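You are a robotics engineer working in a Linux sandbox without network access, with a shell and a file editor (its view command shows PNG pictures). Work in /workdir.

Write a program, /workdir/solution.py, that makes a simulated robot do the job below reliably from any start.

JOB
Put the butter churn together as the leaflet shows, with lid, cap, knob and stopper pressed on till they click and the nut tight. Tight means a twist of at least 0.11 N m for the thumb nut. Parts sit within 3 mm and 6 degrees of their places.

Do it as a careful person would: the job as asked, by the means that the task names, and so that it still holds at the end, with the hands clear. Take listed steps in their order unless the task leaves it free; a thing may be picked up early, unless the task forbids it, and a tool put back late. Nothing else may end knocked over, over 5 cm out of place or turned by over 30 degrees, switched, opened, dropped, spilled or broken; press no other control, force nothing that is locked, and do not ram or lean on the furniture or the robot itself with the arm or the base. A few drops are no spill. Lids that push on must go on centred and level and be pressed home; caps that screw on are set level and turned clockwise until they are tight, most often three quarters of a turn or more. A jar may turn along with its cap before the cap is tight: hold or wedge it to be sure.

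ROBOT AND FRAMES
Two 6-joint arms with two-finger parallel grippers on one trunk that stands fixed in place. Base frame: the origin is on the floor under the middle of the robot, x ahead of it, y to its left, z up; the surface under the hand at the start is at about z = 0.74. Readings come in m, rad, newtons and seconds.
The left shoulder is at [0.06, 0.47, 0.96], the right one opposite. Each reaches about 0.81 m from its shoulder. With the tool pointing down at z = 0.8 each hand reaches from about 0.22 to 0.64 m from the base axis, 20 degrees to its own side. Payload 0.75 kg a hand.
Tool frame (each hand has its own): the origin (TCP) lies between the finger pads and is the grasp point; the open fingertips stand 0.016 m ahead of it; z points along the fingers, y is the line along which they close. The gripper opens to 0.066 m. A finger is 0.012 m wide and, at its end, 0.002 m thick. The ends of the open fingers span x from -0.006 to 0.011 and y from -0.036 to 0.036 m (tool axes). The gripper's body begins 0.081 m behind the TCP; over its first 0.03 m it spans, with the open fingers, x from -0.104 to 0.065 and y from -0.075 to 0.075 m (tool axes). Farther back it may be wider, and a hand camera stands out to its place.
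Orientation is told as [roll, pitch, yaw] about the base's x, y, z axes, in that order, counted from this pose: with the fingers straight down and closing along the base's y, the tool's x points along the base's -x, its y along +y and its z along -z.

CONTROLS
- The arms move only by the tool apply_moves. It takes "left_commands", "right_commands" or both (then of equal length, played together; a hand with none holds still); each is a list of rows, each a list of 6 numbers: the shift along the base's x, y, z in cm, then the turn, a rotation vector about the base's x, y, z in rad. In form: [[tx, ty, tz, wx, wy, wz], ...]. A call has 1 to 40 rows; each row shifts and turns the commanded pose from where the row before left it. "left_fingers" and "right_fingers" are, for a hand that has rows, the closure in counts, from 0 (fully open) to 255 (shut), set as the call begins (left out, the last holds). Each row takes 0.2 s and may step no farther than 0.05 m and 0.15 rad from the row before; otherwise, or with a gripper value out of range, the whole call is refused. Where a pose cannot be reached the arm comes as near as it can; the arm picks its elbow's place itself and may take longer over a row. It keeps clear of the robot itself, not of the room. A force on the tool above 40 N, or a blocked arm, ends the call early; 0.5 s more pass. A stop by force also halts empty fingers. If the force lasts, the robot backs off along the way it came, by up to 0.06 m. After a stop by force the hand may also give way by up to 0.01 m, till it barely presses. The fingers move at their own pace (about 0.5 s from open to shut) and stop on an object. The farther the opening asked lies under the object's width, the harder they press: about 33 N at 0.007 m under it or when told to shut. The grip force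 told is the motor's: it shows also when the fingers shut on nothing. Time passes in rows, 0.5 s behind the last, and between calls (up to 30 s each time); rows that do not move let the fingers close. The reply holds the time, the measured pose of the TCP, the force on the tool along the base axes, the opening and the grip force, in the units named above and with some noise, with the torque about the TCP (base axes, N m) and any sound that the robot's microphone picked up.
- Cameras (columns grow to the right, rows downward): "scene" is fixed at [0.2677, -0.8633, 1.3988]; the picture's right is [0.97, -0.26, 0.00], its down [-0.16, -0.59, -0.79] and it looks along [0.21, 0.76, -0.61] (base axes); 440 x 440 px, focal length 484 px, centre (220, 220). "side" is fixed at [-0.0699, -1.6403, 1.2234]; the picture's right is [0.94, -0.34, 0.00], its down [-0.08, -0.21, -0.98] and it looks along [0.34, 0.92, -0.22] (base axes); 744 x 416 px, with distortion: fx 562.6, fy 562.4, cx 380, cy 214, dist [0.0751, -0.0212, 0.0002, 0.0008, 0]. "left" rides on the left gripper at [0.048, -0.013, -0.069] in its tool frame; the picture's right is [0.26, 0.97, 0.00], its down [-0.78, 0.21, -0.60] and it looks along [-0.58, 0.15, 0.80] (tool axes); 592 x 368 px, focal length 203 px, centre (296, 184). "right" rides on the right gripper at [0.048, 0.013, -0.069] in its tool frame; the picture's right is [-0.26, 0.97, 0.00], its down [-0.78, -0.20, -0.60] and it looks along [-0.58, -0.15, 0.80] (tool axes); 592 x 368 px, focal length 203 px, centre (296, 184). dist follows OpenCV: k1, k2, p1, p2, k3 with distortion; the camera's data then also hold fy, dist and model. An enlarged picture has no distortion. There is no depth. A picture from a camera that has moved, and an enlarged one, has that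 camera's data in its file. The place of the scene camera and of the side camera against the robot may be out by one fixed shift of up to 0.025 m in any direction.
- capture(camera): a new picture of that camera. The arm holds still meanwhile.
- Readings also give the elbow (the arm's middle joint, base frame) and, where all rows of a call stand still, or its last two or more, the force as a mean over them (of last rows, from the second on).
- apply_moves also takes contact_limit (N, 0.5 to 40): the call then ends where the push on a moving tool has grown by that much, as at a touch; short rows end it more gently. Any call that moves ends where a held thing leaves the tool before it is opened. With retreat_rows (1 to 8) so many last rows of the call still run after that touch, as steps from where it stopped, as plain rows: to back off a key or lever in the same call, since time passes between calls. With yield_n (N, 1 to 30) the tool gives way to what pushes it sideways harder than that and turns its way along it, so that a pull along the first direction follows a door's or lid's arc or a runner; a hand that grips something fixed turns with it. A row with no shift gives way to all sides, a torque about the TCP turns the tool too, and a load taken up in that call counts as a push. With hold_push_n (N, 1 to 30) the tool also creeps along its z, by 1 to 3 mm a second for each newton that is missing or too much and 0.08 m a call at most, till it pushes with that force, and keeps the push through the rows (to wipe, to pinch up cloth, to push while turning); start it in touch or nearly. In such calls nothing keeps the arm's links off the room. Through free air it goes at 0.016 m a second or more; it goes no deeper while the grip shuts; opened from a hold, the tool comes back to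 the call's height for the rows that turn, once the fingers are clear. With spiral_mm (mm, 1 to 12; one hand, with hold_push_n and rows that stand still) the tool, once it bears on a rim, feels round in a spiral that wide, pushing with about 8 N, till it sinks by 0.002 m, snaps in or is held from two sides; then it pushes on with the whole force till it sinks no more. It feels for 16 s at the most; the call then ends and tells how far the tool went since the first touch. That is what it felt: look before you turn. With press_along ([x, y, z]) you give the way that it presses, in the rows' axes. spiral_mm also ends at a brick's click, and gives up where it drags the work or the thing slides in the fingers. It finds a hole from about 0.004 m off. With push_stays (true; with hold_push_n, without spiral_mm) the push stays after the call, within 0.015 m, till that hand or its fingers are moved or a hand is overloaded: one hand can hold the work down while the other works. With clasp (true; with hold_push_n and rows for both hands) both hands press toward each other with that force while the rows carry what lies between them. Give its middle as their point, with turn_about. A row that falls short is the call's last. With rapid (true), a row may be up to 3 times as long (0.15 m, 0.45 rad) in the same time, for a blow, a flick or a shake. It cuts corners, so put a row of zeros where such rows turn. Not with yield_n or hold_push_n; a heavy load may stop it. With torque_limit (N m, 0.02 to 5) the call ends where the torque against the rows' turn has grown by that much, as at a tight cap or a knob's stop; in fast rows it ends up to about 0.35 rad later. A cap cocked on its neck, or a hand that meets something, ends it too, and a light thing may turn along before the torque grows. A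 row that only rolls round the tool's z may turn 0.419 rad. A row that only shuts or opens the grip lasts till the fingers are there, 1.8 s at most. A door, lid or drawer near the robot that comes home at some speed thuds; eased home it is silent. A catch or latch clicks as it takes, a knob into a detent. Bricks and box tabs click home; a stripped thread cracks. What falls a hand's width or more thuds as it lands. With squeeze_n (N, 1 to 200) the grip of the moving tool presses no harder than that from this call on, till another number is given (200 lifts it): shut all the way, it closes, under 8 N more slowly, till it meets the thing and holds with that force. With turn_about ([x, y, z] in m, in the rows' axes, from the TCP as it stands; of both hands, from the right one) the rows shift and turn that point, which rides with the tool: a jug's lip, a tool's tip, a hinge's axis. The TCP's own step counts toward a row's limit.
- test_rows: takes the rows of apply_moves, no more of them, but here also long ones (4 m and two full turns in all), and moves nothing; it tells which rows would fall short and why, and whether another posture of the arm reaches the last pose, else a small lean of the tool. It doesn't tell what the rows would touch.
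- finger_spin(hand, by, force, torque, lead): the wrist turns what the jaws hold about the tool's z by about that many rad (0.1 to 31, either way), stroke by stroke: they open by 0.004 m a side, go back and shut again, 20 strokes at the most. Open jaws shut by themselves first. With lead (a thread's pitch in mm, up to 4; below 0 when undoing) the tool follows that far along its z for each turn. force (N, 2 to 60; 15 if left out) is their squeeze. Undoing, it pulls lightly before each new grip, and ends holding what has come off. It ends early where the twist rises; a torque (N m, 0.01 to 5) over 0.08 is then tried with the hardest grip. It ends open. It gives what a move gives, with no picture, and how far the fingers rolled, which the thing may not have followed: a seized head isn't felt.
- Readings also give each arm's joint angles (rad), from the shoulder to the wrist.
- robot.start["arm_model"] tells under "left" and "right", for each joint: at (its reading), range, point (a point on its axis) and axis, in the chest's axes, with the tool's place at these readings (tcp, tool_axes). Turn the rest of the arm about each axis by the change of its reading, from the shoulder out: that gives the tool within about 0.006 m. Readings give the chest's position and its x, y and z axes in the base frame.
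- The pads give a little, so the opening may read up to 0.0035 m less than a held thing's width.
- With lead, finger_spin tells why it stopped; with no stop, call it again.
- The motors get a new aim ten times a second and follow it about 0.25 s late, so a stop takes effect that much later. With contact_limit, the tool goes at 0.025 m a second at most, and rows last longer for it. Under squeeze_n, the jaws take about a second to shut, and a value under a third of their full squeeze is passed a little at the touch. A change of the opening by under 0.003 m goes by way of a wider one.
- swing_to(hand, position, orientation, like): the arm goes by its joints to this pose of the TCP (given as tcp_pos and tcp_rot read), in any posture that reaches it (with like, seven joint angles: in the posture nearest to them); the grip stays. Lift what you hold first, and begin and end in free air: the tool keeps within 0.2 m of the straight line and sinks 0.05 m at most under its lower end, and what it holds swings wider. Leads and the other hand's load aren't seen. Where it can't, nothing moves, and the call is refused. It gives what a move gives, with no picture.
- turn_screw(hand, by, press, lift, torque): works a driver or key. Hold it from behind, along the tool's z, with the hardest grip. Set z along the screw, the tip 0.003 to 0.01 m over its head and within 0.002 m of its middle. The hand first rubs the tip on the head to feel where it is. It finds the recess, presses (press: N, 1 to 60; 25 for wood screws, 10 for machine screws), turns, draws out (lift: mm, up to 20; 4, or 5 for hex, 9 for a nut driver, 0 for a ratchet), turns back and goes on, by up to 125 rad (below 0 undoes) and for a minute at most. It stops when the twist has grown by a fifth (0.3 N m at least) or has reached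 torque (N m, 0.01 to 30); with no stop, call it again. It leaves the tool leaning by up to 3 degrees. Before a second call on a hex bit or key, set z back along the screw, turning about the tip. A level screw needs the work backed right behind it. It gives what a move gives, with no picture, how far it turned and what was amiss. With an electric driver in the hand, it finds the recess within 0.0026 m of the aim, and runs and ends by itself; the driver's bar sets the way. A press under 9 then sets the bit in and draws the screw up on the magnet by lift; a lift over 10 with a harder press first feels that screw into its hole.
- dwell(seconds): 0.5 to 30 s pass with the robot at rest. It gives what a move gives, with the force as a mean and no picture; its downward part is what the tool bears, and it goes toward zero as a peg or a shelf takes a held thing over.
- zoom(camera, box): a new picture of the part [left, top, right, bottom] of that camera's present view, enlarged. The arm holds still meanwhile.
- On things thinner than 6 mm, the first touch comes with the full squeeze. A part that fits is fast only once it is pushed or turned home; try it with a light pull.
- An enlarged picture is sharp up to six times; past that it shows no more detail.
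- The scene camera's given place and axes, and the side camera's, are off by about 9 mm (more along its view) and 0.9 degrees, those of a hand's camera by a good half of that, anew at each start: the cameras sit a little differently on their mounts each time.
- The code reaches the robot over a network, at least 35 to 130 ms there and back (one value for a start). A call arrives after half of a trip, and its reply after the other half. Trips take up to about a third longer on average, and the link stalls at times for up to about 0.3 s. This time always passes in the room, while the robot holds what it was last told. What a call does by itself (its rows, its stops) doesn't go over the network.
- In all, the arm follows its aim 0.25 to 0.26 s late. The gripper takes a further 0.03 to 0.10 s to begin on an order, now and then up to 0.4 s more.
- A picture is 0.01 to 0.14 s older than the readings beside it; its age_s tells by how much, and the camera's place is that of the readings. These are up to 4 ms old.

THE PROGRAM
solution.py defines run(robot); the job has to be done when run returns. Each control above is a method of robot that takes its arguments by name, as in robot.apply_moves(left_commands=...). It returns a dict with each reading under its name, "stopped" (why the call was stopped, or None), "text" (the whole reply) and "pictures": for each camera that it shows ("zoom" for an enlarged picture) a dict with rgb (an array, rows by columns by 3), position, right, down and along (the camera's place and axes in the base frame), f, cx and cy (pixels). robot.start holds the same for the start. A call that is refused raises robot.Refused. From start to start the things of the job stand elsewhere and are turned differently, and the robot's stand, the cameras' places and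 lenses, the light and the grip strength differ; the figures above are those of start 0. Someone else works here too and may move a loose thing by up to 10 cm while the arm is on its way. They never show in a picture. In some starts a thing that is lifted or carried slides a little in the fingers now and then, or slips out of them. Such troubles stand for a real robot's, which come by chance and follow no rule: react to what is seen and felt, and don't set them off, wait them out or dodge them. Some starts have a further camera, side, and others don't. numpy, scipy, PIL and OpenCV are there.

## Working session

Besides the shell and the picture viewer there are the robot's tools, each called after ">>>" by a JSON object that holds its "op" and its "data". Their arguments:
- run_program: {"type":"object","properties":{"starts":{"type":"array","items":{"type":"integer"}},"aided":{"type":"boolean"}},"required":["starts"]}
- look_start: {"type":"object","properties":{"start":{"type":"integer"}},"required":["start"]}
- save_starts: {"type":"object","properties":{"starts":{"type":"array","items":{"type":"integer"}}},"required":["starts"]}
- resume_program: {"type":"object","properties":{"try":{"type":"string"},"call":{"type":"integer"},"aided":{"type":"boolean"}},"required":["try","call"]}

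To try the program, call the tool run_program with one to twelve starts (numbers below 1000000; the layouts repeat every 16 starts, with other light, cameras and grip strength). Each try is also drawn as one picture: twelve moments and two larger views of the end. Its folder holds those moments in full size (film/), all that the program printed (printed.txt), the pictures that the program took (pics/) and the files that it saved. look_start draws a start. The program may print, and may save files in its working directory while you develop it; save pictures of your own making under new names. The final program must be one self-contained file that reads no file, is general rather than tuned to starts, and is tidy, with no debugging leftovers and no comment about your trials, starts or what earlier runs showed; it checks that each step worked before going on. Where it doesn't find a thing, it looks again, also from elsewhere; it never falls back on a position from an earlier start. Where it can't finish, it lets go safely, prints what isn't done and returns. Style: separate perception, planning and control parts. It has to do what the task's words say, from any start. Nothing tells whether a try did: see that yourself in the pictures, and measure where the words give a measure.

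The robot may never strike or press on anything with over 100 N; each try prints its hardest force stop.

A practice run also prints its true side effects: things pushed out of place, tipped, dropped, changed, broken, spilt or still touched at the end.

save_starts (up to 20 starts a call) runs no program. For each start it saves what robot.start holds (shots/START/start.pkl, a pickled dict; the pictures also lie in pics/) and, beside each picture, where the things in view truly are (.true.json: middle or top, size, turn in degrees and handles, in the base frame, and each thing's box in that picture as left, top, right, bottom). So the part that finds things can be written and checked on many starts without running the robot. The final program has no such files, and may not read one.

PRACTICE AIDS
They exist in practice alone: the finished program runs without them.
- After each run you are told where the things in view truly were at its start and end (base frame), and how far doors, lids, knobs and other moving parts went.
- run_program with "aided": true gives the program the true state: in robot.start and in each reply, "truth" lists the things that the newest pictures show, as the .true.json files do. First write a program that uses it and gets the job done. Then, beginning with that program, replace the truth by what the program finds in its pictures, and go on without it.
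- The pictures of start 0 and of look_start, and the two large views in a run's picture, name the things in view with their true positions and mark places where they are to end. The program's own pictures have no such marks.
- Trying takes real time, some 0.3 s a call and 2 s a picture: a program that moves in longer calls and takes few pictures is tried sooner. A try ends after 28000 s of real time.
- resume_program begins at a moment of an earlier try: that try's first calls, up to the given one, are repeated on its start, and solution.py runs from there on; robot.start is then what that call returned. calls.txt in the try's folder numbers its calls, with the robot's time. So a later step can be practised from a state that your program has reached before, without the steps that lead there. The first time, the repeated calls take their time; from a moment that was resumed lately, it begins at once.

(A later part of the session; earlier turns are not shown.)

```bash
cd /workdir && cat src/c2_search.py src/c3_eye.py
```

```text
# The merit from which a fit counts as the part, and that from which no other stance or place is tried.
FOUND, LIKELY, SURE = 0.27, 0.42, 0.55

# Hue in degrees, its tolerance, and the least and greatest saturation of each coloured material.
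HUES = {"red": (0, 14, 0.36, 1.0), "blue": (213, 22, 0.42, 1.0), "green": (122, 40, 0.2, 1.0),
        "wood": (28, 10, 0.33, 0.78), "brass": (42, 13, 0.62, 1.0), "ivory": (36, 22, 0.10, 0.36)}


def ramp(values, low, high):
    return np.clip((values - low) / (high - low), 0, 1)


def material_maps(rgb):
    """For each material, how well each pixel's colour suits it."""
    hue, saturation, value = cv2.split(cv2.cvtColor(rgb.astype(np.float32) / 255, cv2.COLOR_RGB2HSV))
    maps = {name: ramp(np.abs(wrap(hue - middle, 360)), 1.5 * width, 0.7 * width) * ramp(value, 0.06, 0.14)
            * ramp(saturation, low - 0.06, low + 0.04) * ramp(saturation, high + 0.1, high)
            for name, (middle, width, low, high) in HUES.items()}
    maps["ivory"] = np.maximum(maps["ivory"], 0.75 * ramp(saturation, 0.25, 0.15)) * ramp(value, 0.25, 0.45)
    maps["black"] = ramp(value, 0.36, 0.2) * ramp(saturation * value, 0.12, 0.05)
    maps["steel"] = ramp(saturation, 0.35, 0.2) * ramp(value, 0.12, 0.25)
    return np.array([maps[name] for name in MATERIALS])


def direction_maps(view):
    """For each of eight directions, how clear an edge with that normal lies near each pixel."""
    across, down = (cv2.Sobel(view.blurred(0.7), cv2.CV_32F, *order) / 4 for order in ((1, 0), (0, 1)))
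    xx, yy, xy = (np.mean(a * b, axis=2) for a, b in ((across, across), (down, down), (across, down)))
    power, angle = np.hypot(xx - yy, 2 * xy), np.arctan2(2 * xy, xx - yy) / 2
    clear = power / (power + max(0.05, 2.5 * np.sqrt(np.median(power))) ** 2)
    maps = [(clear * np.cos(angle - k * np.pi / 8) ** 12).astype(np.float32) for k in range(8)]
    return np.array([0.5 * m + 0.5 * cv2.dilate(m, np.ones((3, 3))) for m in maps])


def aimed(view, point, scale, half):
    """The view turned toward a point, at so many pixels per metre there and so many to each side."""
    rotation = turn_onto(view.camera[:3, 2], point - view.eye) @ view.camera[:3, :3]
    f = scale * norm(point - view.eye)
    source, target = (np.array([[a, 0, c[0]], [0, a, c[1]], [0, 0, 1]])
                      for a, c in ((view.f, view.centre), (f, (half, half))))
    warp = source @ view.camera[:3, :3].T @ rotation @ np.linalg.inv(target)
    smooth = cv2.GaussianBlur(view.rgb, (0, 0), max(0.3, 0.4 * view.scale(point) / scale))
    rgb = cv2.warpPerspective(smooth, warp, (2 * half + 1,) * 2, flags=cv2.INTER_LINEAR | cv2.WARP_INVERSE_MAP,
                              borderMode=cv2.BORDER_REPLICATE)
    return View({"rgb": rgb, "f": f, "cx": half + 0.5, "cy": half + 0.5}, pose(view.eye, rotation))


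def slide(shape, guesses, view, radius, grain):
    """Slides each guessed pose across the view; gives (score, pose) at its best place, best first."""
    outlines = []
    for guess in guesses:
        points, _, _ = view.edges(shape, guess)
        outlines.append(carry(guess, points))
    shown = np.vstack(outlines)
    if len(shown) < 8:
        return []
    middle = (shown.min(axis=0) + shown.max(axis=0)) / 2
    scale = min(1 / grain, view.scale(middle))
    travel = int(radius * scale) + 1
    size = int(np.linalg.norm(shown - middle, axis=1).max() * scale * 1.3) + 2
    local = aimed(view, middle, scale, travel + size)
    local.screens = view.screens
    maps = np.concatenate([direction_maps(local), material_maps(local.rgb)])
    windows = np.lib.stride_tricks.sliding_window_view(maps, (2 * travel + 1,) * 2, axis=(1, 2))
    offsets = np.hypot(*np.mgrid[-travel:travel + 1, -travel:travel + 1]) / travel
    results = []
    for guess in guesses:
        _, pixels, normals = local.edges(shape, guess)
        spots, materials = shape.patches(carry(inverse(guess), view.eye))
        seen = local.shows(carry(guess, spots))
        directions = np.round(np.arctan2(normals[:, 1], normals[:, 0]) * 8 / np.pi).astype(int) % 8
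        scores = -0.05 * offsets ** 2
        for weight, layers, places in ((0.7, directions, pixels),
                                       (0.3, 8 + materials[seen], local.project(carry(guess, spots[seen])))):
            some = np.random.default_rng(0).permutation(len(layers))[:300]
            if len(some):
                columns, rows = np.clip(np.round(places[some]).astype(int) - travel, 0, 2 * size).T
                scores = scores + weight * windows[layers[some], rows, columns].mean(axis=0)
        row, column = np.unravel_index(np.argmax(scores), scores.shape)
        ray = local.ray(local.centre + (column - travel, row - travel))
        results.append((scores[row, column], turned_about(guess, turn_onto(middle - view.eye, ray), view.eye)))
    return sorted(results, key=lambda result: -result[0])


class Survey:
    """A view spread out on a level, in which the patches that may be parts are picked out."""

    STEP = 2 * MM

    def __init__(self, view, middle, radius):
        offsets = np.arange(-radius, radius, self.STEP)
        self.view = view
        self.points = np.dstack([*np.meshgrid(middle[0] + offsets, middle[1] + offsets),
                                 np.full((len(offsets),) * 2, middle[2])])
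        self.free = view.shows(self.points.reshape(-1, 3)).reshape(self.points.shape[:2])
        smooth = cv2.GaussianBlur(view.rgb, (0, 0), max(0.4, 0.3 * view.scale(middle) * self.STEP))
        rgb = cv2.remap(smooth, view.project(self.points).astype(np.float32), None, cv2.INTER_LINEAR,
                        borderMode=cv2.BORDER_REPLICATE)
        self.materials = dict(zip(MATERIALS, material_maps(rgb)))
        self.tones, ground = (np.log(image + np.float32(20)) for image in (rgb, cv2.medianBlur(rgb, 35)))
        self.contrast = ramp(np.abs(self.tones - ground).max(axis=2), 0.04, 0.2)
        self.inside = ndimage.binary_erosion(self.free, iterations=2)

    def blobs(self, material, radius):
        """How much more of a material there is at each place than round it."""
        suits = self.materials[material]
        if material in ("ivory", "steel"):
            suits = 0.3 * (1 - self.materials["green"]) + 0.7 * np.maximum(suits, 0.6 * self.materials["steel"])
            suits = suits * self.contrast
        inner, outer = (cv2.GaussianBlur((suits * self.inside).astype(np.float32), (0, 0), share * radius / self.STEP,
                                         borderType=cv2.BORDER_CONSTANT) for share in (0.6, 1.3))
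        return inner - outer

    def rings(self, radii):
        """How well edges follow circles of these radii round each place."""
        across, down = (cv2.Sobel(self.tones.mean(axis=2), cv2.CV_32F, *order) / 4 for order in ((1, 0), (0, 1)))
        edges = (across + 1j * down) ** 2
        edges *= self.inside / (np.abs(edges) + 0.05 ** 2)
        reach = int(max(radii) / self.STEP) + 4
        offsets = np.add.outer(1j * np.arange(-reach, reach + 1), np.arange(-reach, reach + 1))
        kernel = sum(np.exp(-0.5 * (np.abs(offsets) - radius / self.STEP) ** 2) for radius in radii)
        return signal.fftconvolve(edges, kernel / kernel.sum() * np.exp(-2j * np.angle(offsets)), "same").real

    def patches(self, part):
        """The places where the part's mark may be, as (strength, point). The glass shows by the rings of its foot."""
        if part is JAR:
            strength = self.rings(JAR_RINGS * MM)
        else:
            strength = self.blobs(part.material, part.mark[1]) * (1 + 2 * self.rings([part.mark[1]]))
        peaks = (strength > 0.07) & (strength == ndimage.maximum_filter(strength, int(3 * part.mark[1] / self.STEP)))
        level = self.points[0, 0, 2] + part.mark[0] - 0.01
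        return [(float(value), self.view.on_level(self.view.project(point), level))
                for value, point in zip(strength[peaks], self.points[peaks])]

    def boards(self):
        """Places on the green boards, a centimetre apart."""
        green = ndimage.binary_opening((self.materials["green"] > 0.5) & self.free, iterations=8)
        return self.points[::5, ::5, :2][green[::5, ::5]]

    def share(self, material, points):
        """How much of the ground at the points is of a material."""
        cells = np.round((np.asarray(points)[:, :2] - self.points[0, 0, :2]) / self.STEP).astype(int)
        columns, rows = np.clip(cells, 0, len(self.free) - 1).T
        free = self.free[rows, columns]
        return float(self.materials[material][rows, columns][free].mean()) if free.any() else 0.0


def standing_poses(part, point):
    """The part upright, turned every way, with its mark at a point."""
    return [spun(angle, point - Z * part.mark[0]) for angle in np.arange(0, part.period or DEG, 10 * DEG)]


def spun_poses(part, frame, most=7.5 * DEG):
    """The part turned either way, by so much at most."""
    most, step = min(most, part.period / 2), (2.5 if most < 10 * DEG else 5) * DEG
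    return [frame @ spun(k * step) for k in sorted(range(-round(most / step), round(most / step) + 1), key=abs)]


def leaning_poses(part, frame, angles, count):
    """The part tipped about its mark by these angles (degrees) in all directions."""
    pivot = carry(frame, Z * part.mark[0])
    return [turned_about(frame, turn(way * angle * DEG), pivot) for angle in angles for way in circle(count)]


def fallen_poses(part, point, tilt):
    """The part on its side, with its mark over a point that was found for it standing."""
    spins = np.arange(0, part.period or DEG, 45 * DEG)
    poses = [frame for spin in spins
             for frame in leaning_poses(part, spun(spin, point - Z * part.mark[0]), [tilt], 24)]
    return [shifted(frame, Z * (point[2] - part.mark[0] - part.lowest(frame))) for frame in poses]


def colour_share(shape, frame, view):
    """How well the picture's colours agree with the shape's materials."""
    spots, materials = shape.patches(carry(inverse(frame), view.eye))
    spots = carry(frame, spots)
    seen = view.shows(spots)
    if not seen.any():
        return 0.5
    pixels = view.project(spots[seen]).astype(np.float32)[None]
    colours = cv2.remap(cv2.blur(view.rgb, (3, 3)), pixels, None, cv2.INTER_LINEAR)
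    return float(material_maps(colours)[materials[seen], 0, np.arange(seen.sum())].mean())


def best_fit(shape, guesses, view, radius, freedom, depths=(0,), keep=4):
    """Searches a view round the guesses, nearer and farther too, and fits the likeliest."""
    size = float(np.ptp(shape.creases[:, :3], axis=0).max())
    grain = float(np.clip(size / 50, 0.4 * MM, 1.3 * MM))
    middle = shape.creases[:, :3].mean(axis=0)
    guesses = [shifted(guess, unit(carry(guess, middle) - view.eye) * depth) for guess in guesses for depth in depths]
    if size > 0.11 and radius > 0.007:
        guesses += [shifted(guesses[len(depths) // 2], way * share * radius)
                    for share in (0.4, 0.8) for way in circle(8)]
    best = Fit(guesses[0])
    for _, guess in slide(shape, guesses, view, radius, grain)[:keep]:
        fit = fit_pose(shape, guess, [view], max(3.5 * grain, 2 * MM), freedom)
        fit.colour = colour_share(shape, fit.frame, view)
        if fit.merit > best.merit:
            best = fit
    if size > 0.07 and freedom[1] > 0.03:
        best = rocked(shape, best, view, freedom)
    best.shown = best.count / max(len(shape.outline(carry(inverse(best.frame), view.eye))[0]), 1)
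    return best


def rocked(shape, fit, view, freedom):
    """A tall or wide thing can fit at its foot and miss at its top: tries it leaning each way."""
    for lap in range(3):
        start = fit
        for way in circle(6) @ turn(Z * lap):
            other = fit_pose(shape, start.frame @ pose(rotation=turn(way * 2 * DEG)), [view], 3 * MM, freedom)
            if other.score > fit.score + 0.01 and other.count > 0.8 * fit.count:
                fit = other
        if fit is start:
            break
    fit.colour = colour_share(shape, fit.frame, view)
    return fit


def any_stance(part, fit, guess, measure):
    """Where a part does not fit upright, tries whether it leans on an edge or has fallen over."""
    if fit.merit >= SURE or part in (JAR, LID):
        return fit
    frame = fit.frame if fit.merit > 0.2 else guess
    point = carry(frame, Z * part.mark[0])
    uprights = [spun(heading(frame[:3, 0]) + spin * DEG, point - Z * part.mark[0])
                for spin in ((0, 10, -10) if part is GEAR else (0,))]
    stances = [[leaning for upright in uprights for leaning in leaning_poses(part, upright, (14, 28), 10)]]
    stances += [fallen_poses(part, np.r_[point[:2], part.mark[0] + part.lowest(frame)], tilt) for tilt in part.lies]
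    for other in map(measure, stances):
        if other.merit > fit.merit + 0.04:
            fit = other
    return fit


def discounted(part, fit, level=GROUND):
    """Marks down a fit that is mostly hidden, or far off the level on which the part must rest."""
    fit.score *= ramp(fit.shown, 0.2, 0.65) * ramp(abs(part.lowest(fit.frame) - level), 0.045, 0.025)
    return fit


def settled(part, fit, level=GROUND):
    fit.frame = shifted(fit.frame, Z * (level - part.lowest(fit.frame)))
    return fit


def search(part, surveys, known, mistaken, level=GROUND):
    """The best fit of a part in the surveys, away from the known parts and from places that have proved wrong."""
    known = {other: frame for other, frame in known.items() if other is not part}
    radius = 0.012 + 0.1 * part.size

    def measure(view, poses):
        view = copy.copy(view)
        view.screens = view.screens + [(other.shape, frame) for other, frame in known.items()
                                       if norm((frame[:3, 3] - poses[0][:3, 3])[:2]) < other.size + part.size]
        fit = best_fit(part.shape, poses, view, radius, (20 * MM, 0.2, 0.3))
        return settled(part, discounted(part, fit, level), level)

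    def is_free(view, point):
        hidden = (other.shape.hides(carry(inverse(frame), [point - Z * 0.01]), carry(inverse(frame), view.eye))[0]
                  for other, frame in known.items() if other is not JAR)
        return point[0] < FARTHEST and not any(hidden) and all(norm((point - wrong)[:2]) > 0.03 for wrong in mistaken)

    spots = sorted(((strength, survey.view, point) for survey in surveys for strength, point in survey.patches(part)
                    if is_free(survey.view, point)), key=lambda spot: -spot[0])
    tried = []
    for strength, view, point in spots[:12]:
        poses = standing_poses(part, point)
        fit = measure(view, poses)
        if fit.merit >= SURE:
            return fit
        tried.append((strength + fit.merit, view, poses[0], fit))
    best = Fit(pose())
    for _, view, guess, fit in sorted(tried, key=lambda entry: -entry[0])[:5]:
        best = max(best, any_stance(part, fit, guess, partial(measure, view)), key=lambda fit: fit.merit)
        if best.merit >= SURE:
            break
    return best


class HandCamera:
    """The camera on one hand. It measures its own place from the fingers, and the errors of the joints' readings
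    from things known to stand upright, so that it can tell where the fingers truly point."""

    ERROR_RANGE, ERROR_DRIFT = np.array([[0, 1, 1, 3, 3, 3], [0, 0.2, 0.2, 0.3, 0.2, 0.1]]) * DEG

    def __init__(self, robot, arm):
        self.robot, self.arm = robot, arm
        self.blank = View(robot.start["pictures"][arm.hand])
        self.given = inverse(arm.tool) @ self.blank.camera
        self.mount = self.given.copy()
        self.errors, self.covariance = np.zeros(6), np.diag(self.ERROR_RANGE ** 2)

    def joint_axes(self, tool):
        return self.arm.body.chain(self.arm.body.posture(tool))[0]

    def twist(self, tool):
        """The turn from the tool's pose as it is read to the true one."""
        return turn(self.errors @ self.joint_axes(tool))

    def as_read(self, hand):
        tool = hand
        for _ in range(2):
            tool = pose(hand[:3, 3], self.twist(tool).T @ hand[:3, :3])
        return tool

    @property
    def hand(self):
        tool = self.arm.tool
        return pose(tool[:3, 3], self.twist(tool) @ tool[:3, :3])

    def view(self, points=None, margin=0.0, screens=()):
        """A new picture, enlarged to the given points and a margin round them."""
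        self.blank.camera = self.hand @ self.mount
        picture = take_picture(self.robot, self.arm.hand, self.blank, points, margin)
        self.arm.notice(camera_pose(picture) @ inverse(self.given))
        hand = self.hand
        view = View(picture, hand @ self.mount, [(jaws(self.arm.width), hand), *screens])
        view.hand = hand
        return view

    def locate(self, shape, guesses, radius, freedom=(10 * MM, 0.08, 0.2), depths=(0,), screens=(), keep=4):
        """Finds a shape within a radius of the guesses, and looks closer where that pays."""
        corners = shape.creases[::5, :3]
        view = self.view(np.vstack([carry(guess, corners) for guess in guesses]), radius, screens)
        fit = best_fit(shape, guesses, view, radius, freedom, depths, keep)
        if fit.merit > 0.15 and radius > 0.25 * np.ptp(corners, axis=0).max():
            view = self.view(carry(fit.frame, corners), 3 * MM, screens)
            fit = best_fit(shape, [fit.frame], view, 3 * MM, freedom, (-2 * MM, 0, 2 * MM), 2)
        fit.hand = view.hand
        SHOW(view, shape, fit)  #dev
        return fit

    def track(self, shape, frame, screens=(), freedom=(3 * MM, 0.004, 0.003)):
        """Follows a shape whose turn is known and whose place is nearly so, even where little of it shows."""
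        view = self.view(carry(frame, shape.creases[::5, :3]), 7 * MM, screens)
        fit = max((fit_pose(shape, frame, [view], search * MM, freedom) for search in (1.5, 4)), key=lambda f: f.score)
        if fit.score < 0.65:
            slid = best_fit(shape, [frame], view, 9 * MM, freedom, (-4 * MM, 0, 4 * MM))
            fit = slid if slid.score > fit.score + 0.03 and slid.count > 0.6 * fit.count else fit
        fit.colour, fit.hand = colour_share(shape, fit.frame, view), view.hand
        SHOW(view, shape, fit)  #dev
        return fit

    def follow_across(self, shape, frame, screens):
        """Follows a shape that may seem to have shifted along its own y by some millimetres, but hardly otherwise."""
        view = self.view(carry(frame, shape.creases[::5, :3]), 8 * MM, screens)
        freedom = (np.array([0.3, 3, 0.1]) * MM, 0.002, 0.002)
        fit = max((fit_pose(shape, frame @ pose(Y * across * MM), [view], 2 * MM, freedom)
                   for across in range(-6, 7, 2)), key=lambda fit: fit.score)
        SHOW(view, shape, fit)  #dev
        return fit

    def takes_in(self, points, hand):
        """Whether all the points would be in the picture with the hand in a pose."""
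        self.blank.camera, self.blank.screens = hand @ self.mount, []
        return self.blank.shows(points, 10).all()

    def foresee(self, shape, frame, hand, screens=(), point=(0, 0, 0)):
        """How uncertain a point of a shape would be if it were measured with the hand in a pose."""
        self.blank.camera, self.blank.screens = hand @ self.mount, [(jaws(self.arm.width), hand), *screens]
        points, _, normals = self.blank.edges(shape, frame)
        _, rates = edge_misses(self.blank, frame, points, normals, 0.0)
        prior = np.diag(1 / np.repeat((20 * MM, 0.03, 0.1), (3, 2, 1)) ** 2)
        return Fit(frame, spread_of_pose=np.linalg.inv(rates.T @ rates + prior)).doubt(point)

    def level(self, fit, noise):
        """A Kalman step on the joints' errors, from a thing that stands upright; moves the fit to match."""
        rates, before = self.joint_axes(self.arm.tool)[:, :2].T, self.twist(self.arm.tool)
        covariance = self.covariance + np.diag(self.ERROR_DRIFT ** 2)
        gain = covariance @ rates.T @ np.linalg.inv(rates @ covariance @ rates.T + np.eye(2) * noise ** 2)
        self.errors = self.errors + gain @ turn_vector(turn_onto(fit.frame[:3, 2], Z))[:2]
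        self.covariance = covariance - gain @ rates @ covariance
        correction = self.twist(self.arm.tool) @ before.T
        fit.frame, fit.hand = (turned_about(frame, correction, fit.hand[:3, 3]) for frame in (fit.frame, fit.hand))

    def finger_views(self):
        """The fingers as they stand, wide and enlarged, in the tool's frame."""
        tips = carry(self.hand, [FINGERTIP + Y * side * self.arm.width / 2 for side in (-1, 1)])
        views = [self.view(), self.view(tips, 0.018)]
        for view in views:
            view.camera, view.screens = self.given, []
        return [(jaws(self.arm.width), view) for view in views]

    def calibrate(self, sights):
        shapes, views = map(list, zip(*sights))
        guesses = [pose(unit(FINGERTIP - self.given[:3, 3]) * depth) for depth in np.arange(-14, 15, 4) * MM]
        fit = max((fit_pose(shapes, guess, views, 3 * MM, (6 * MM, 0.01, 0.01), pose())
                   for _, guess in slide(shapes[0], guesses, views[0], 0.016, 0.5 * MM)[:3]), key=lambda f: f.score)
        self.mount = inverse(fit.frame) @ self.given
        log('calib', self.arm.hand, round(fit.score, 2), fit.frame[:3, 3] * 1e3, turn_vector(fit.frame[:3, :3]) / DEG)  #dev
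        return fit.score > 0.55


def take_picture(robot, camera, wide, points=None, margin=0.0):
    """The camera's whole picture, or the part of it that holds the points."""
    if points is not None:
        points = np.asarray(points)
        pixels = wide.project(points)
        border = (margin * (1.0 + 0.5 * np.linalg.norm(pixels - wide.centre, axis=1) / wide.f)
                  * np.array([wide.scale(point) for point in points]))[:, None]
        low, high = (np.clip(corner, 0, wide.size) for corner in
                     ((pixels - border).min(axis=0), (pixels + border).max(axis=0)))
        share = max(np.max((high - low) / wide.size), 1 / 6)
        if share < 0.85:
            half = wide.size * share / 2
            middle = np.clip((low + high) / 2, half, wide.size - half)
            box = [int(round(v)) for v in (*(middle - half), *(middle + half))]
            return robot.zoom(camera=camera, box=box)["pictures"]["zoom"]
    return robot.capture(camera=camera)["pictures"][camera]
```

```bash
cd /workdir && cat src/d_plan.py src/e_control.py
```

```text
# =============================================================================
# Planning
# =============================================================================

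def lattice(low, high, step):
    """Points on the faces of a box given in mm."""
    axes = [np.linspace(a, b, 2 + int((b - a) / step)) for a, b in zip(low, high)]
    points = np.array(list(itertools.product(*axes)))
    return points[np.any((points == low) | (points == high), axis=1)] * MM


HAND_BODY = np.vstack([lattice((-22, -75, -111), (22, 75, -81), 24), lattice((38, -30, -105), (76, 30, -75), 24),
                       lattice((45, -30, -75), (64, 30, -56), 24), lattice((-104, -22, -140), (-20, 22, -95), 24),
                       lattice((-30, -35, -225), (30, 35, -111), 36)])


def finger_points(opening):
    rings = np.array([finger_ring(z, opening, side) for side in (-1, 1)
                      for z in (16, 10, 3, -5, -14, -24, -36, -48, -62)])
    return np.vstack([rings, (rings + np.roll(rings, 1, axis=1)) / 2]).reshape(-1, 3) * MM


class Room:
    """Where the parts are believed to be, and how much space is left round them.

    The hands keep off the robot's stand and off all that lies behind the farthest part, where the leaflet leans.
    """

    STAND_FRONT, STAND_TOP, BACK_SLOPE = 0.17, 0.85, 0.45

    def __init__(self):
        self.places, self.last_seen, self.built, self.done = {}, {}, [], []
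        self.back, self.boards = 0.6, np.zeros((0, 2))

    def update(self, part, frame):
        """Notes a part's place; the parts of the churn move together."""
        if part in self.built:
            change = frame @ inverse(self.places[part])
            for other in self.built:
                self.places[other] = change @ self.places[other]
        self.places[part] = frame
        self.back = max(self.back, carry(frame, part.hull)[:, 0].max() + 0.035)

    def add(self, part):
        if part not in self.built:
            self.built.append(part)

    def snaps(self):
        return [part for part in self.built if part in SNAPS]

    def lose(self, part, point):
        self.places.pop(part, None)
        self.built = [other for other in self.built if other is not part]
        self.last_seen[part] = np.array(point)

    def note_boards(self, spots):
        self.boards = np.unique(np.round(np.vstack([self.boards, spots]), 2), axis=0)

    def neighbours(self, part, point, distance):
        return [other for other, frame in self.places.items()
                if other is not part and norm((frame[:3, 3] - point)[:2]) < distance + other.size / 2]

    def riders(self, part):
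        return {other: np.array(place) * MM for other, place in RIDERS.get(part, {}).items() if other in self.done}

    def shape_of(self, part):
        """The part's shape with all that is fast on it, which helps to measure it."""
        return part.shape.joined([(other.shape, place) for other, place in self.riders(part).items()])

    def seat(self, part, spin=0.0):
        return self.places[SEATS[part][0]] @ seat_of(part, spin)

    def over_jar(self, point):
        return JAR in self.built and norm((point - self.places[JAR][:3, 3])[:2]) < 0.07

    def top_of_churn(self):
        return max(part.highest(self.places[part]) for part in self.built)

    def clearance(self, points, without=()):
        """The least distance from the points to anything but the table."""
        least = min(np.min(np.maximum(points[:, 0] - self.STAND_FRONT, points[:, 2] - self.STAND_TOP)),
                    np.min(self.back + self.BACK_SLOPE * (points[:, 2] - TABLE) - points[:, 0]))
        for part, frame in self.places.items():
            local = (points - frame[:3, 3]) @ frame[:3, :3]
            local = local[np.abs(local - part.middle).max(axis=1) < part.size + 0.06]
            if len(local) and part not in without:
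                least = min(least, part.distance(local))
        return float(least)

    def hand_clearance(self, hand, opening, without=(), floor=TABLE):
        """The space round the fingers, and that round the hand's body less what it needs beyond them."""
        body = carry(hand, HAND_BODY)
        return min(self.clearance(carry(hand, finger_points(opening)), without),
                   self.clearance(body) - 0.006, body[:, 2].min() - floor - 0.002)

    def in_the_way(self, points, shift):
        """The parts that the points would come close to if they were shifted."""
        swept = np.vstack([points + shift * share for share in np.linspace(0, 1, 2 + int(norm(shift) / 0.02))])
        return [part for part, frame in self.places.items() if part.distance(carry(inverse(frame), swept))
                < min(0.03 if part is PADDLE else 0.015, part.distance(carry(inverse(frame), points)) - 0.002)]

    def board_cover(self, spot, shift, radius):
        """How many square centimetres of board a disc would run onto if it were shifted from a spot."""
        ahead = self.boards - spot
        along = np.clip(ahead @ shift / max(shift @ shift, 1e-9), 0, 1)
        return int(np.sum((np.linalg.norm(ahead - along[:, None] * shift, axis=1) < radius)
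                          & (np.linalg.norm(ahead, axis=1) > radius)))

    def distance(self, part, spot):
        return np.linalg.norm(carry(self.places[part], part.hull)[:, :2] - spot, axis=1).min()

    def free_spot(self, spots, wanted):
        """The first of the spots on the table that has the wanted radius free, or else the roomiest."""
        return max(spots, key=lambda spot: min([wanted] + [self.distance(part, spot) for part in self.places]))


class Grip:
    """A way to take a part: the tool's pose in its frame, with the fingers leaning about the line they close on.

    The nut is held near the axis of the wrist, all else in the middle of the fingertips, and the paddle's shaft
    the deeper the more it crosses them. Unless a grip is ready, the part has to be set down and taken anew,
    which the paddle on its narrow foot would hardly stand.
    """

    def __init__(self, part, hold, spin, lean, penalty):
        self.part, self.width, self.opening = part, hold.width, max(hold.width + 0.022, 0.036)
        self.ready = penalty < 0.6 and part.allows(lean, DEG)
        self.cost = penalty + 2 * abs(lean) + 0.5 * (lean != 0) + 10 * (part is PADDLE and not self.ready)
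        rotation = turn(Z * spin) @ turn(Y * lean) @ TOOL_DOWN
        point = hold.point + Z * hold.creep * abs(np.sin(lean))
        if part is JAR:
            point = turn(Z * spin) @ point
        tips = NUT_GRIP if part is NUT and lean == 0 else FINGERTIP - Z * 6 * MM * abs(np.sin(lean)) * (part is PADDLE)
        self.pose = pose(point - rotation @ tips, rotation)

    def keep_off_ground(self, frame):
        """The shaft of a fallen paddle dips to the ground: takes it less deep, and gives by how much."""
        depth = self.part.lowest(frame) - carry(frame @ self.pose, finger_points(self.opening))[:, 2].min()
        rise = max(0.0, depth + 2 * MM) * (self.part is PADDLE)
        self.pose = shifted(self.pose, frame[2, :3] * rise)
        return rise

    def fouls(self):
        """Whether the shut fingers would meet more of the part than the place where they hold it."""
        return self.part is not JAR and self.part.distance(carry(self.pose, finger_points(self.width + 0.002))) < 0


def all_grips(part, frame, outward):
    """The grips on a part; those on a round one start from the way it leans, or else from a way outward."""
    way = frame[:3, :3].T @ (Z if frame[2, 2] < np.cos(8 * DEG) else outward)
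    for hold in part.holds:
        for spin, penalty in hold.turns or [(heading(way) + angle, 0) for angle in np.arange(0, 360, 10) * DEG]:
            for lean in np.arange(-150, 151, 5) * DEG:
                if (frame[2, :3] @ (np.cos(spin), np.sin(spin), 0)) * np.sin(lean) + frame[2, 2] * np.cos(lean) > 0.5:
                    yield Grip(part, hold, spin, lean, penalty)


def standoff(part, frame, hand, space):
    """The pose straight above the hand's at which the fingertips leave that much space over the part."""
    return shifted(hand, Z * max(0.005, part.highest(frame) + space - carry(hand, FINGERTIP)[2]))


def meshing_turns(gear_turn, side):
    """Turns of the wheel on the lid at which its teeth mesh, with the crank over the lid, to one side of the filler."""
    pitch = 2 * np.pi / WHEEL_TEETH
    tooth = wrap(gear_turn + np.pi / GEAR_TEETH, 2 * np.pi / GEAR_TEETH)
    turns = pitch / 2 - tooth * GEAR_TEETH / WHEEL_TEETH + pitch * np.arange(WHEEL_TEETH)
    return [np.pi + angle for angle in turns if 38 * DEG < side * wrap(angle) < 66 * DEG]


def route(body, room, start, goal, points, partner, floor, margin=0.03):
    """Joint angles along a way between two tool poses, or None if there is no clear one.

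    The points that ride with the tool keep off the room, off the other hand's points and above the floor.
    """
    first, last = body.solve(start), body.solve(goal)
    partner = cKDTree(partner)

    def space(q):
        _, places, tool = body.chain(q)
        riding = carry(tool, points)
        forearm = places[2] + np.linspace(0, 1, 7)[:, None] * (places[3] - places[2])
        return min(room.clearance(riding), room.clearance(forearm) - 0.035,
                   partner.query(riding, distance_upper_bound=0.05)[0].min() - 0.01)

    def height(q):
        return carry(body.forward(q), points)[:, 2].min() - floor + margin

    def steps(a, b):
        ends = [body.forward(q) for q in (a, b)]
        distance, angle = gap(*ends)
        elbow_step = 0.04 if min(map(body.slack, ends)) < 0.045 else 0.1
        count = int(max(distance / 0.02, angle / 0.1, np.abs(a - b).max() / 0.1, abs(a[2] - b[2]) / elbow_step)) + 1
        return [a + (b - a) * k / count for k in range(1, count + 1)]

    def raised(tool, level, reach):
        place = body.shoulder + turn(Z * body.bearing(tool[:3, 3])) @ X * min(reach, body.reach(tool[:3, 3]))
        return body.solve(pose([*place[:2], max(level, tool[2, 3])], tool[:3, :3]), 0.02)

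    def length(way):
        return sum(gap(body.forward(a), body.forward(b))[0] + 0.02 for a, b in zip(way, way[1:]))

    def lack_at(q):
        """Near its ends a way may be as tight as they are."""
        at = body.forward(q)[:3, 3]
        return max(min(margin, *(left[k] - 0.003 + 0.3 * norm((at - end)[:2]) for end, left in ends)) - measure(q)
                   for k, measure in enumerate((space, height)))

    ends = [(body.forward(q)[:3, 3], (space(q), height(q))) for q in (first, last)]
    ways = [[first, last]]
    for level, reach in itertools.product(np.arange(0.80, 1.16, 0.04), (1.0, 0.56, 0.5, 0.42, 0.33, 0.25)):
        a, b = raised(start, level, reach), raised(goal, level, reach)
        ways += [[first, *vias, last] for vias in ([a], [b], [a, b]) if all(q is not None for q in vias)]
    best, best_lack = None, 0.6 * margin
    for way in sorted(ways, key=length):
        joints, lack = [q for a, b in zip(way, way[1:]) for q in steps(a, b)], 0.0
        for q in joints:
            lack = max(lack, lack_at(q))
            if lack >= best_lack:
                break
        if lack < best_lack:
            best, best_lack = joints, lack
        if lack <= 0:
            break
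    if best_lack > 0: log('route lacks', round(best_lack, 4))  #dev
    return best


# =============================================================================
# Control
# =============================================================================

class Setback(Exception):
    """A step has not worked."""


class Missing(Setback):
    """A part is not where it was."""

    def __init__(self, part):
        super().__init__(f"the {part.name} is not where it was")
        self.part = part


class InTheWay(Setback):
    """A part has to be put aside first."""

    def __init__(self, part):
        super().__init__(f"the {part.name} is in the way")
        self.part = part


# A picture in which nothing shows can also end a step by way of an empty array or a singular matrix.
MISHAPS = (Setback, ValueError, LookupError, cv2.error)
FULL_SQUEEZE, SOFT_SQUEEZE, LIGHT_SQUEEZE = 200, 10, 5  # N


class Link:
    """The robot's controls. A refusal becomes a setback. The clicks that are heard are counted, less the pops
    with which parts come loose again."""

    def __init__(self, robot):
        self.robot, self.start, self.clicks = robot, robot.start, 0

    def __getattr__(self, control):
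        def call(**arguments):
            try:
                reply = getattr(self.robot, control)(**arguments)
            except self.robot.Refused as refusal:
                raise Setback(f"{control} was refused: {refusal}") from refusal
            heard = str(reply.get("heard"))
            self.clicks += heard.count("snap") + heard.count("click") - heard.count("pop")
            return reply

        return call


class Arm:
    """One arm with its soft, sticking joints.

    A joint comes to rest off its command by its sag under gravity and by a dead
    band on the side it came from. Paths are commanded that much ahead, and what
    still differs is trimmed away by the readings.
    """

    STIFFNESS = np.array([43.0, 265.0, 227.0, 10.4, 37.0, 10.4])

    def __init__(self, robot, hand):
        self.robot, self.hand = robot, hand
        self.body = Kinematics(robot.start, hand)
        self.burden = NO_BURDEN
        self.take(robot.start)
        self.start_afresh()

    def take(self, reply):
        key = self.hand + "_"
        self.q = self.body.joints_of(reply[key + "joint angles"])
        self.notice(pose(reply[key + "tcp_pos"],
                         Rotation.from_euler("xyz", reply[key + "tcp_rot"]).as_matrix() @ TOOL_DOWN))
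        self.width = reply[key + "grip_width"]
        self.twisting = -float(np.dot(reply[key + "moment"], self.tool[:3, 2]))
        self.force = np.array(reply[key + "contact_force"])
        self.reply = reply

    def notice(self, tool):
        q = self.body.solve(tool)
        self.tool, self.q = tool, self.q if q is None else q

    def joints_for(self, tool):
        q = self.body.solve(tool)
        if q is None:
            raise Setback(f"the {self.hand} arm cannot reach that far")
        return q

    def start_afresh(self):
        """Takes the robot's command, which it does not tell, to be what holds the bare arm where it is."""
        self.way = np.zeros(6)
        self.shift, self.twist = np.zeros(3), np.eye(3)
        self.command = self.body.forward(self.q + self.sag_and_band(self.q, NO_BURDEN)[0])

    def sag_and_band(self, q, burden):
        load = self.body.torques(q, burden)
        return (-load * [0, 0.0038, 0.0017, 0.012, 0.009, 0],
                np.abs(load) * [0, 0.0017, 0.0017, 0, 0, 0] + [0.0019, 0.0085, 0, 0.0017, 0.0038, 0.002])

    def command_for(self, q, push=None):
        sag, band = self.sag_and_band(q, self.burden)
        ahead = q + sag + self.way * band
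        if push is not None:
            ahead += self.body.jacobian(q).T @ push / self.STIFFNESS
        ahead[2] = max(ahead[2], self.body.crook + 0.05)
        command = self.body.forward(ahead)
        return pose(command[:3, 3] + self.shift, self.twist @ command[:3, :3])

    def play(self, commands, opening=None, **options):
        """Sends commanded poses as rows, splitting too long a step; tells whether a torque limit ended them."""
        rows = []
        for command in commands:
            shift = command[:3, 3] - self.command[:3, 3]
            twist = turn_vector(command[:3, :3] @ self.command[:3, :3].T)
            count = int(max(norm(shift) / 0.048, norm(twist) / 0.145)) + 1
            rows += [[float(v) for v in np.r_[shift * 100, twist] / count]] * count
            self.command = command
        if opening is not None:
            options[self.hand + "_fingers"] = int(np.clip(round(255 * (1 - opening / FULL_OPENING)), 0, 255))
            options.setdefault("squeeze_n", FULL_SQUEEZE)
        for first in range(0, len(rows), 40):
            self.take(self.robot.apply_moves(**{self.hand + "_commands": rows[first:first + 40]}, **options))
            if self.reply["stopped"]:
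                self.start_afresh()
                if "torque" not in self.reply["stopped"]:
                    raise Setback(self.reply["stopped"])
                return True
        return False

    def follow(self, joints, **options):
        commands, last = [], self.q
        for q in joints:
            moving = np.abs(q - last) > 0.0007
            self.way = np.where(moving, np.sign(q - last), self.way)
            last = np.where(moving, q, last)
            commands.append(self.command_for(q))
        return self.play(commands, **options)

    def line(self, start, goal, pace):
        distance, angle = gap(start, goal)
        count = int(max(distance / pace, angle / min(0.12, 8 * pace))) + 1
        shares = np.arange(1, count + 1) / count
        shares = np.r_[0.3 / count, shares[:-1], 1 - 0.4 / count, 1 - 0.12 / count, 1]
        return [self.joints_for(between(start, goal, share)) for share in shares]

    def move(self, *goals, pace=0.03, **options):
        joints, start = [], self.tool
        for goal in goals:
            joints += self.line(start, goal, pace)
            start = goal
        return self.follow(joints, **options)

    def learn(self, goal, gain):
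        self.shift += gain * (goal[:3, 3] - self.tool[:3, 3])
        self.twist = turn(gain * turn_vector(goal[:3, :3] @ self.tool[:3, :3].T)) @ self.twist

    def rebase(self):
        """Takes the present command to be the right one for where the arm is."""
        model = self.command_for(self.q)
        self.shift += self.command[:3, 3] - model[:3, 3]
        self.twist = self.command[:3, :3] @ model[:3, :3].T @ self.twist

    def ease_in(self, goal, onward=-Z, run_up=0.008):
        """Backs off and runs onto the goal, so that no joint has to break loose on the last millimetres."""
        q, behind = self.joints_for(goal), self.joints_for(shifted(goal, -onward * run_up))
        way = np.where(q - behind < -0.002, -1.0, 1.0)
        behind = q - way * np.maximum(np.abs(q - behind), [0.004, 0.012, 0.01, 0.006, 0.008, 0.008])
        self.way = -way
        back = self.command_for(behind)
        self.way = way
        end = self.command_for(q)
        self.play([back] * 2 + [between(back, end, share) for share in (0.35, 0.6, 0.8, 0.93, 1, 1)])
        self.learn(goal, 0.55)

    def relax(self, **options):
        """Commands the place where the arm is: it then neither leans on anything nor creeps on while it waits."""
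        self.way = np.zeros(6)
        end = self.command_for(self.q)
        self.play([between(self.command, end, share) for share in (0.3, 0.6, 0.85, 1)], **options)

    def press(self, force, rows=6, hold=2, **options):
        """Bears down from where the arm is; each joint is commanded ahead by its share of the load."""
        q, push = self.q.copy(), np.r_[0, 0, -force, 0, 0, 0]
        rates = np.linalg.solve(self.body.jacobian(q), np.r_[-Z, 0, 0, 0])
        self.way = np.where(np.abs(rates) > 0.3, np.sign(rates), 0)
        end = self.command_for(q, push)
        return self.play([between(self.command, end, k / rows) for k in range(1, rows + 1)] + [end] * hold, **options)

    def roll(self, angle, step=0.14, sink=0.0, **options):
        """Turns the wrist alone; sink is how far the tool goes along its fingers meanwhile."""
        count = int(abs(angle) / step) + 1
        self.way[5] = np.sign(angle)
        places = [self.q + np.eye(6)[5] * angle * k / count for k in range(count + 1)]
        models = [self.command_for(q) for q in places]
        shift = self.command[:3, 3] - models[0][:3, 3]
        twist = self.command[:3, :3] @ models[0][:3, :3].T
        return self.play([pose(model[:3, 3] + shift + self.tool[:3, 2] * sink * k / count, twist @ model[:3, :3])
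                          for k, model in enumerate(models)][1:], **options)

    def grip(self, opening, rows=4, **options):
        return self.play([self.command] * rows, opening, **options)
```

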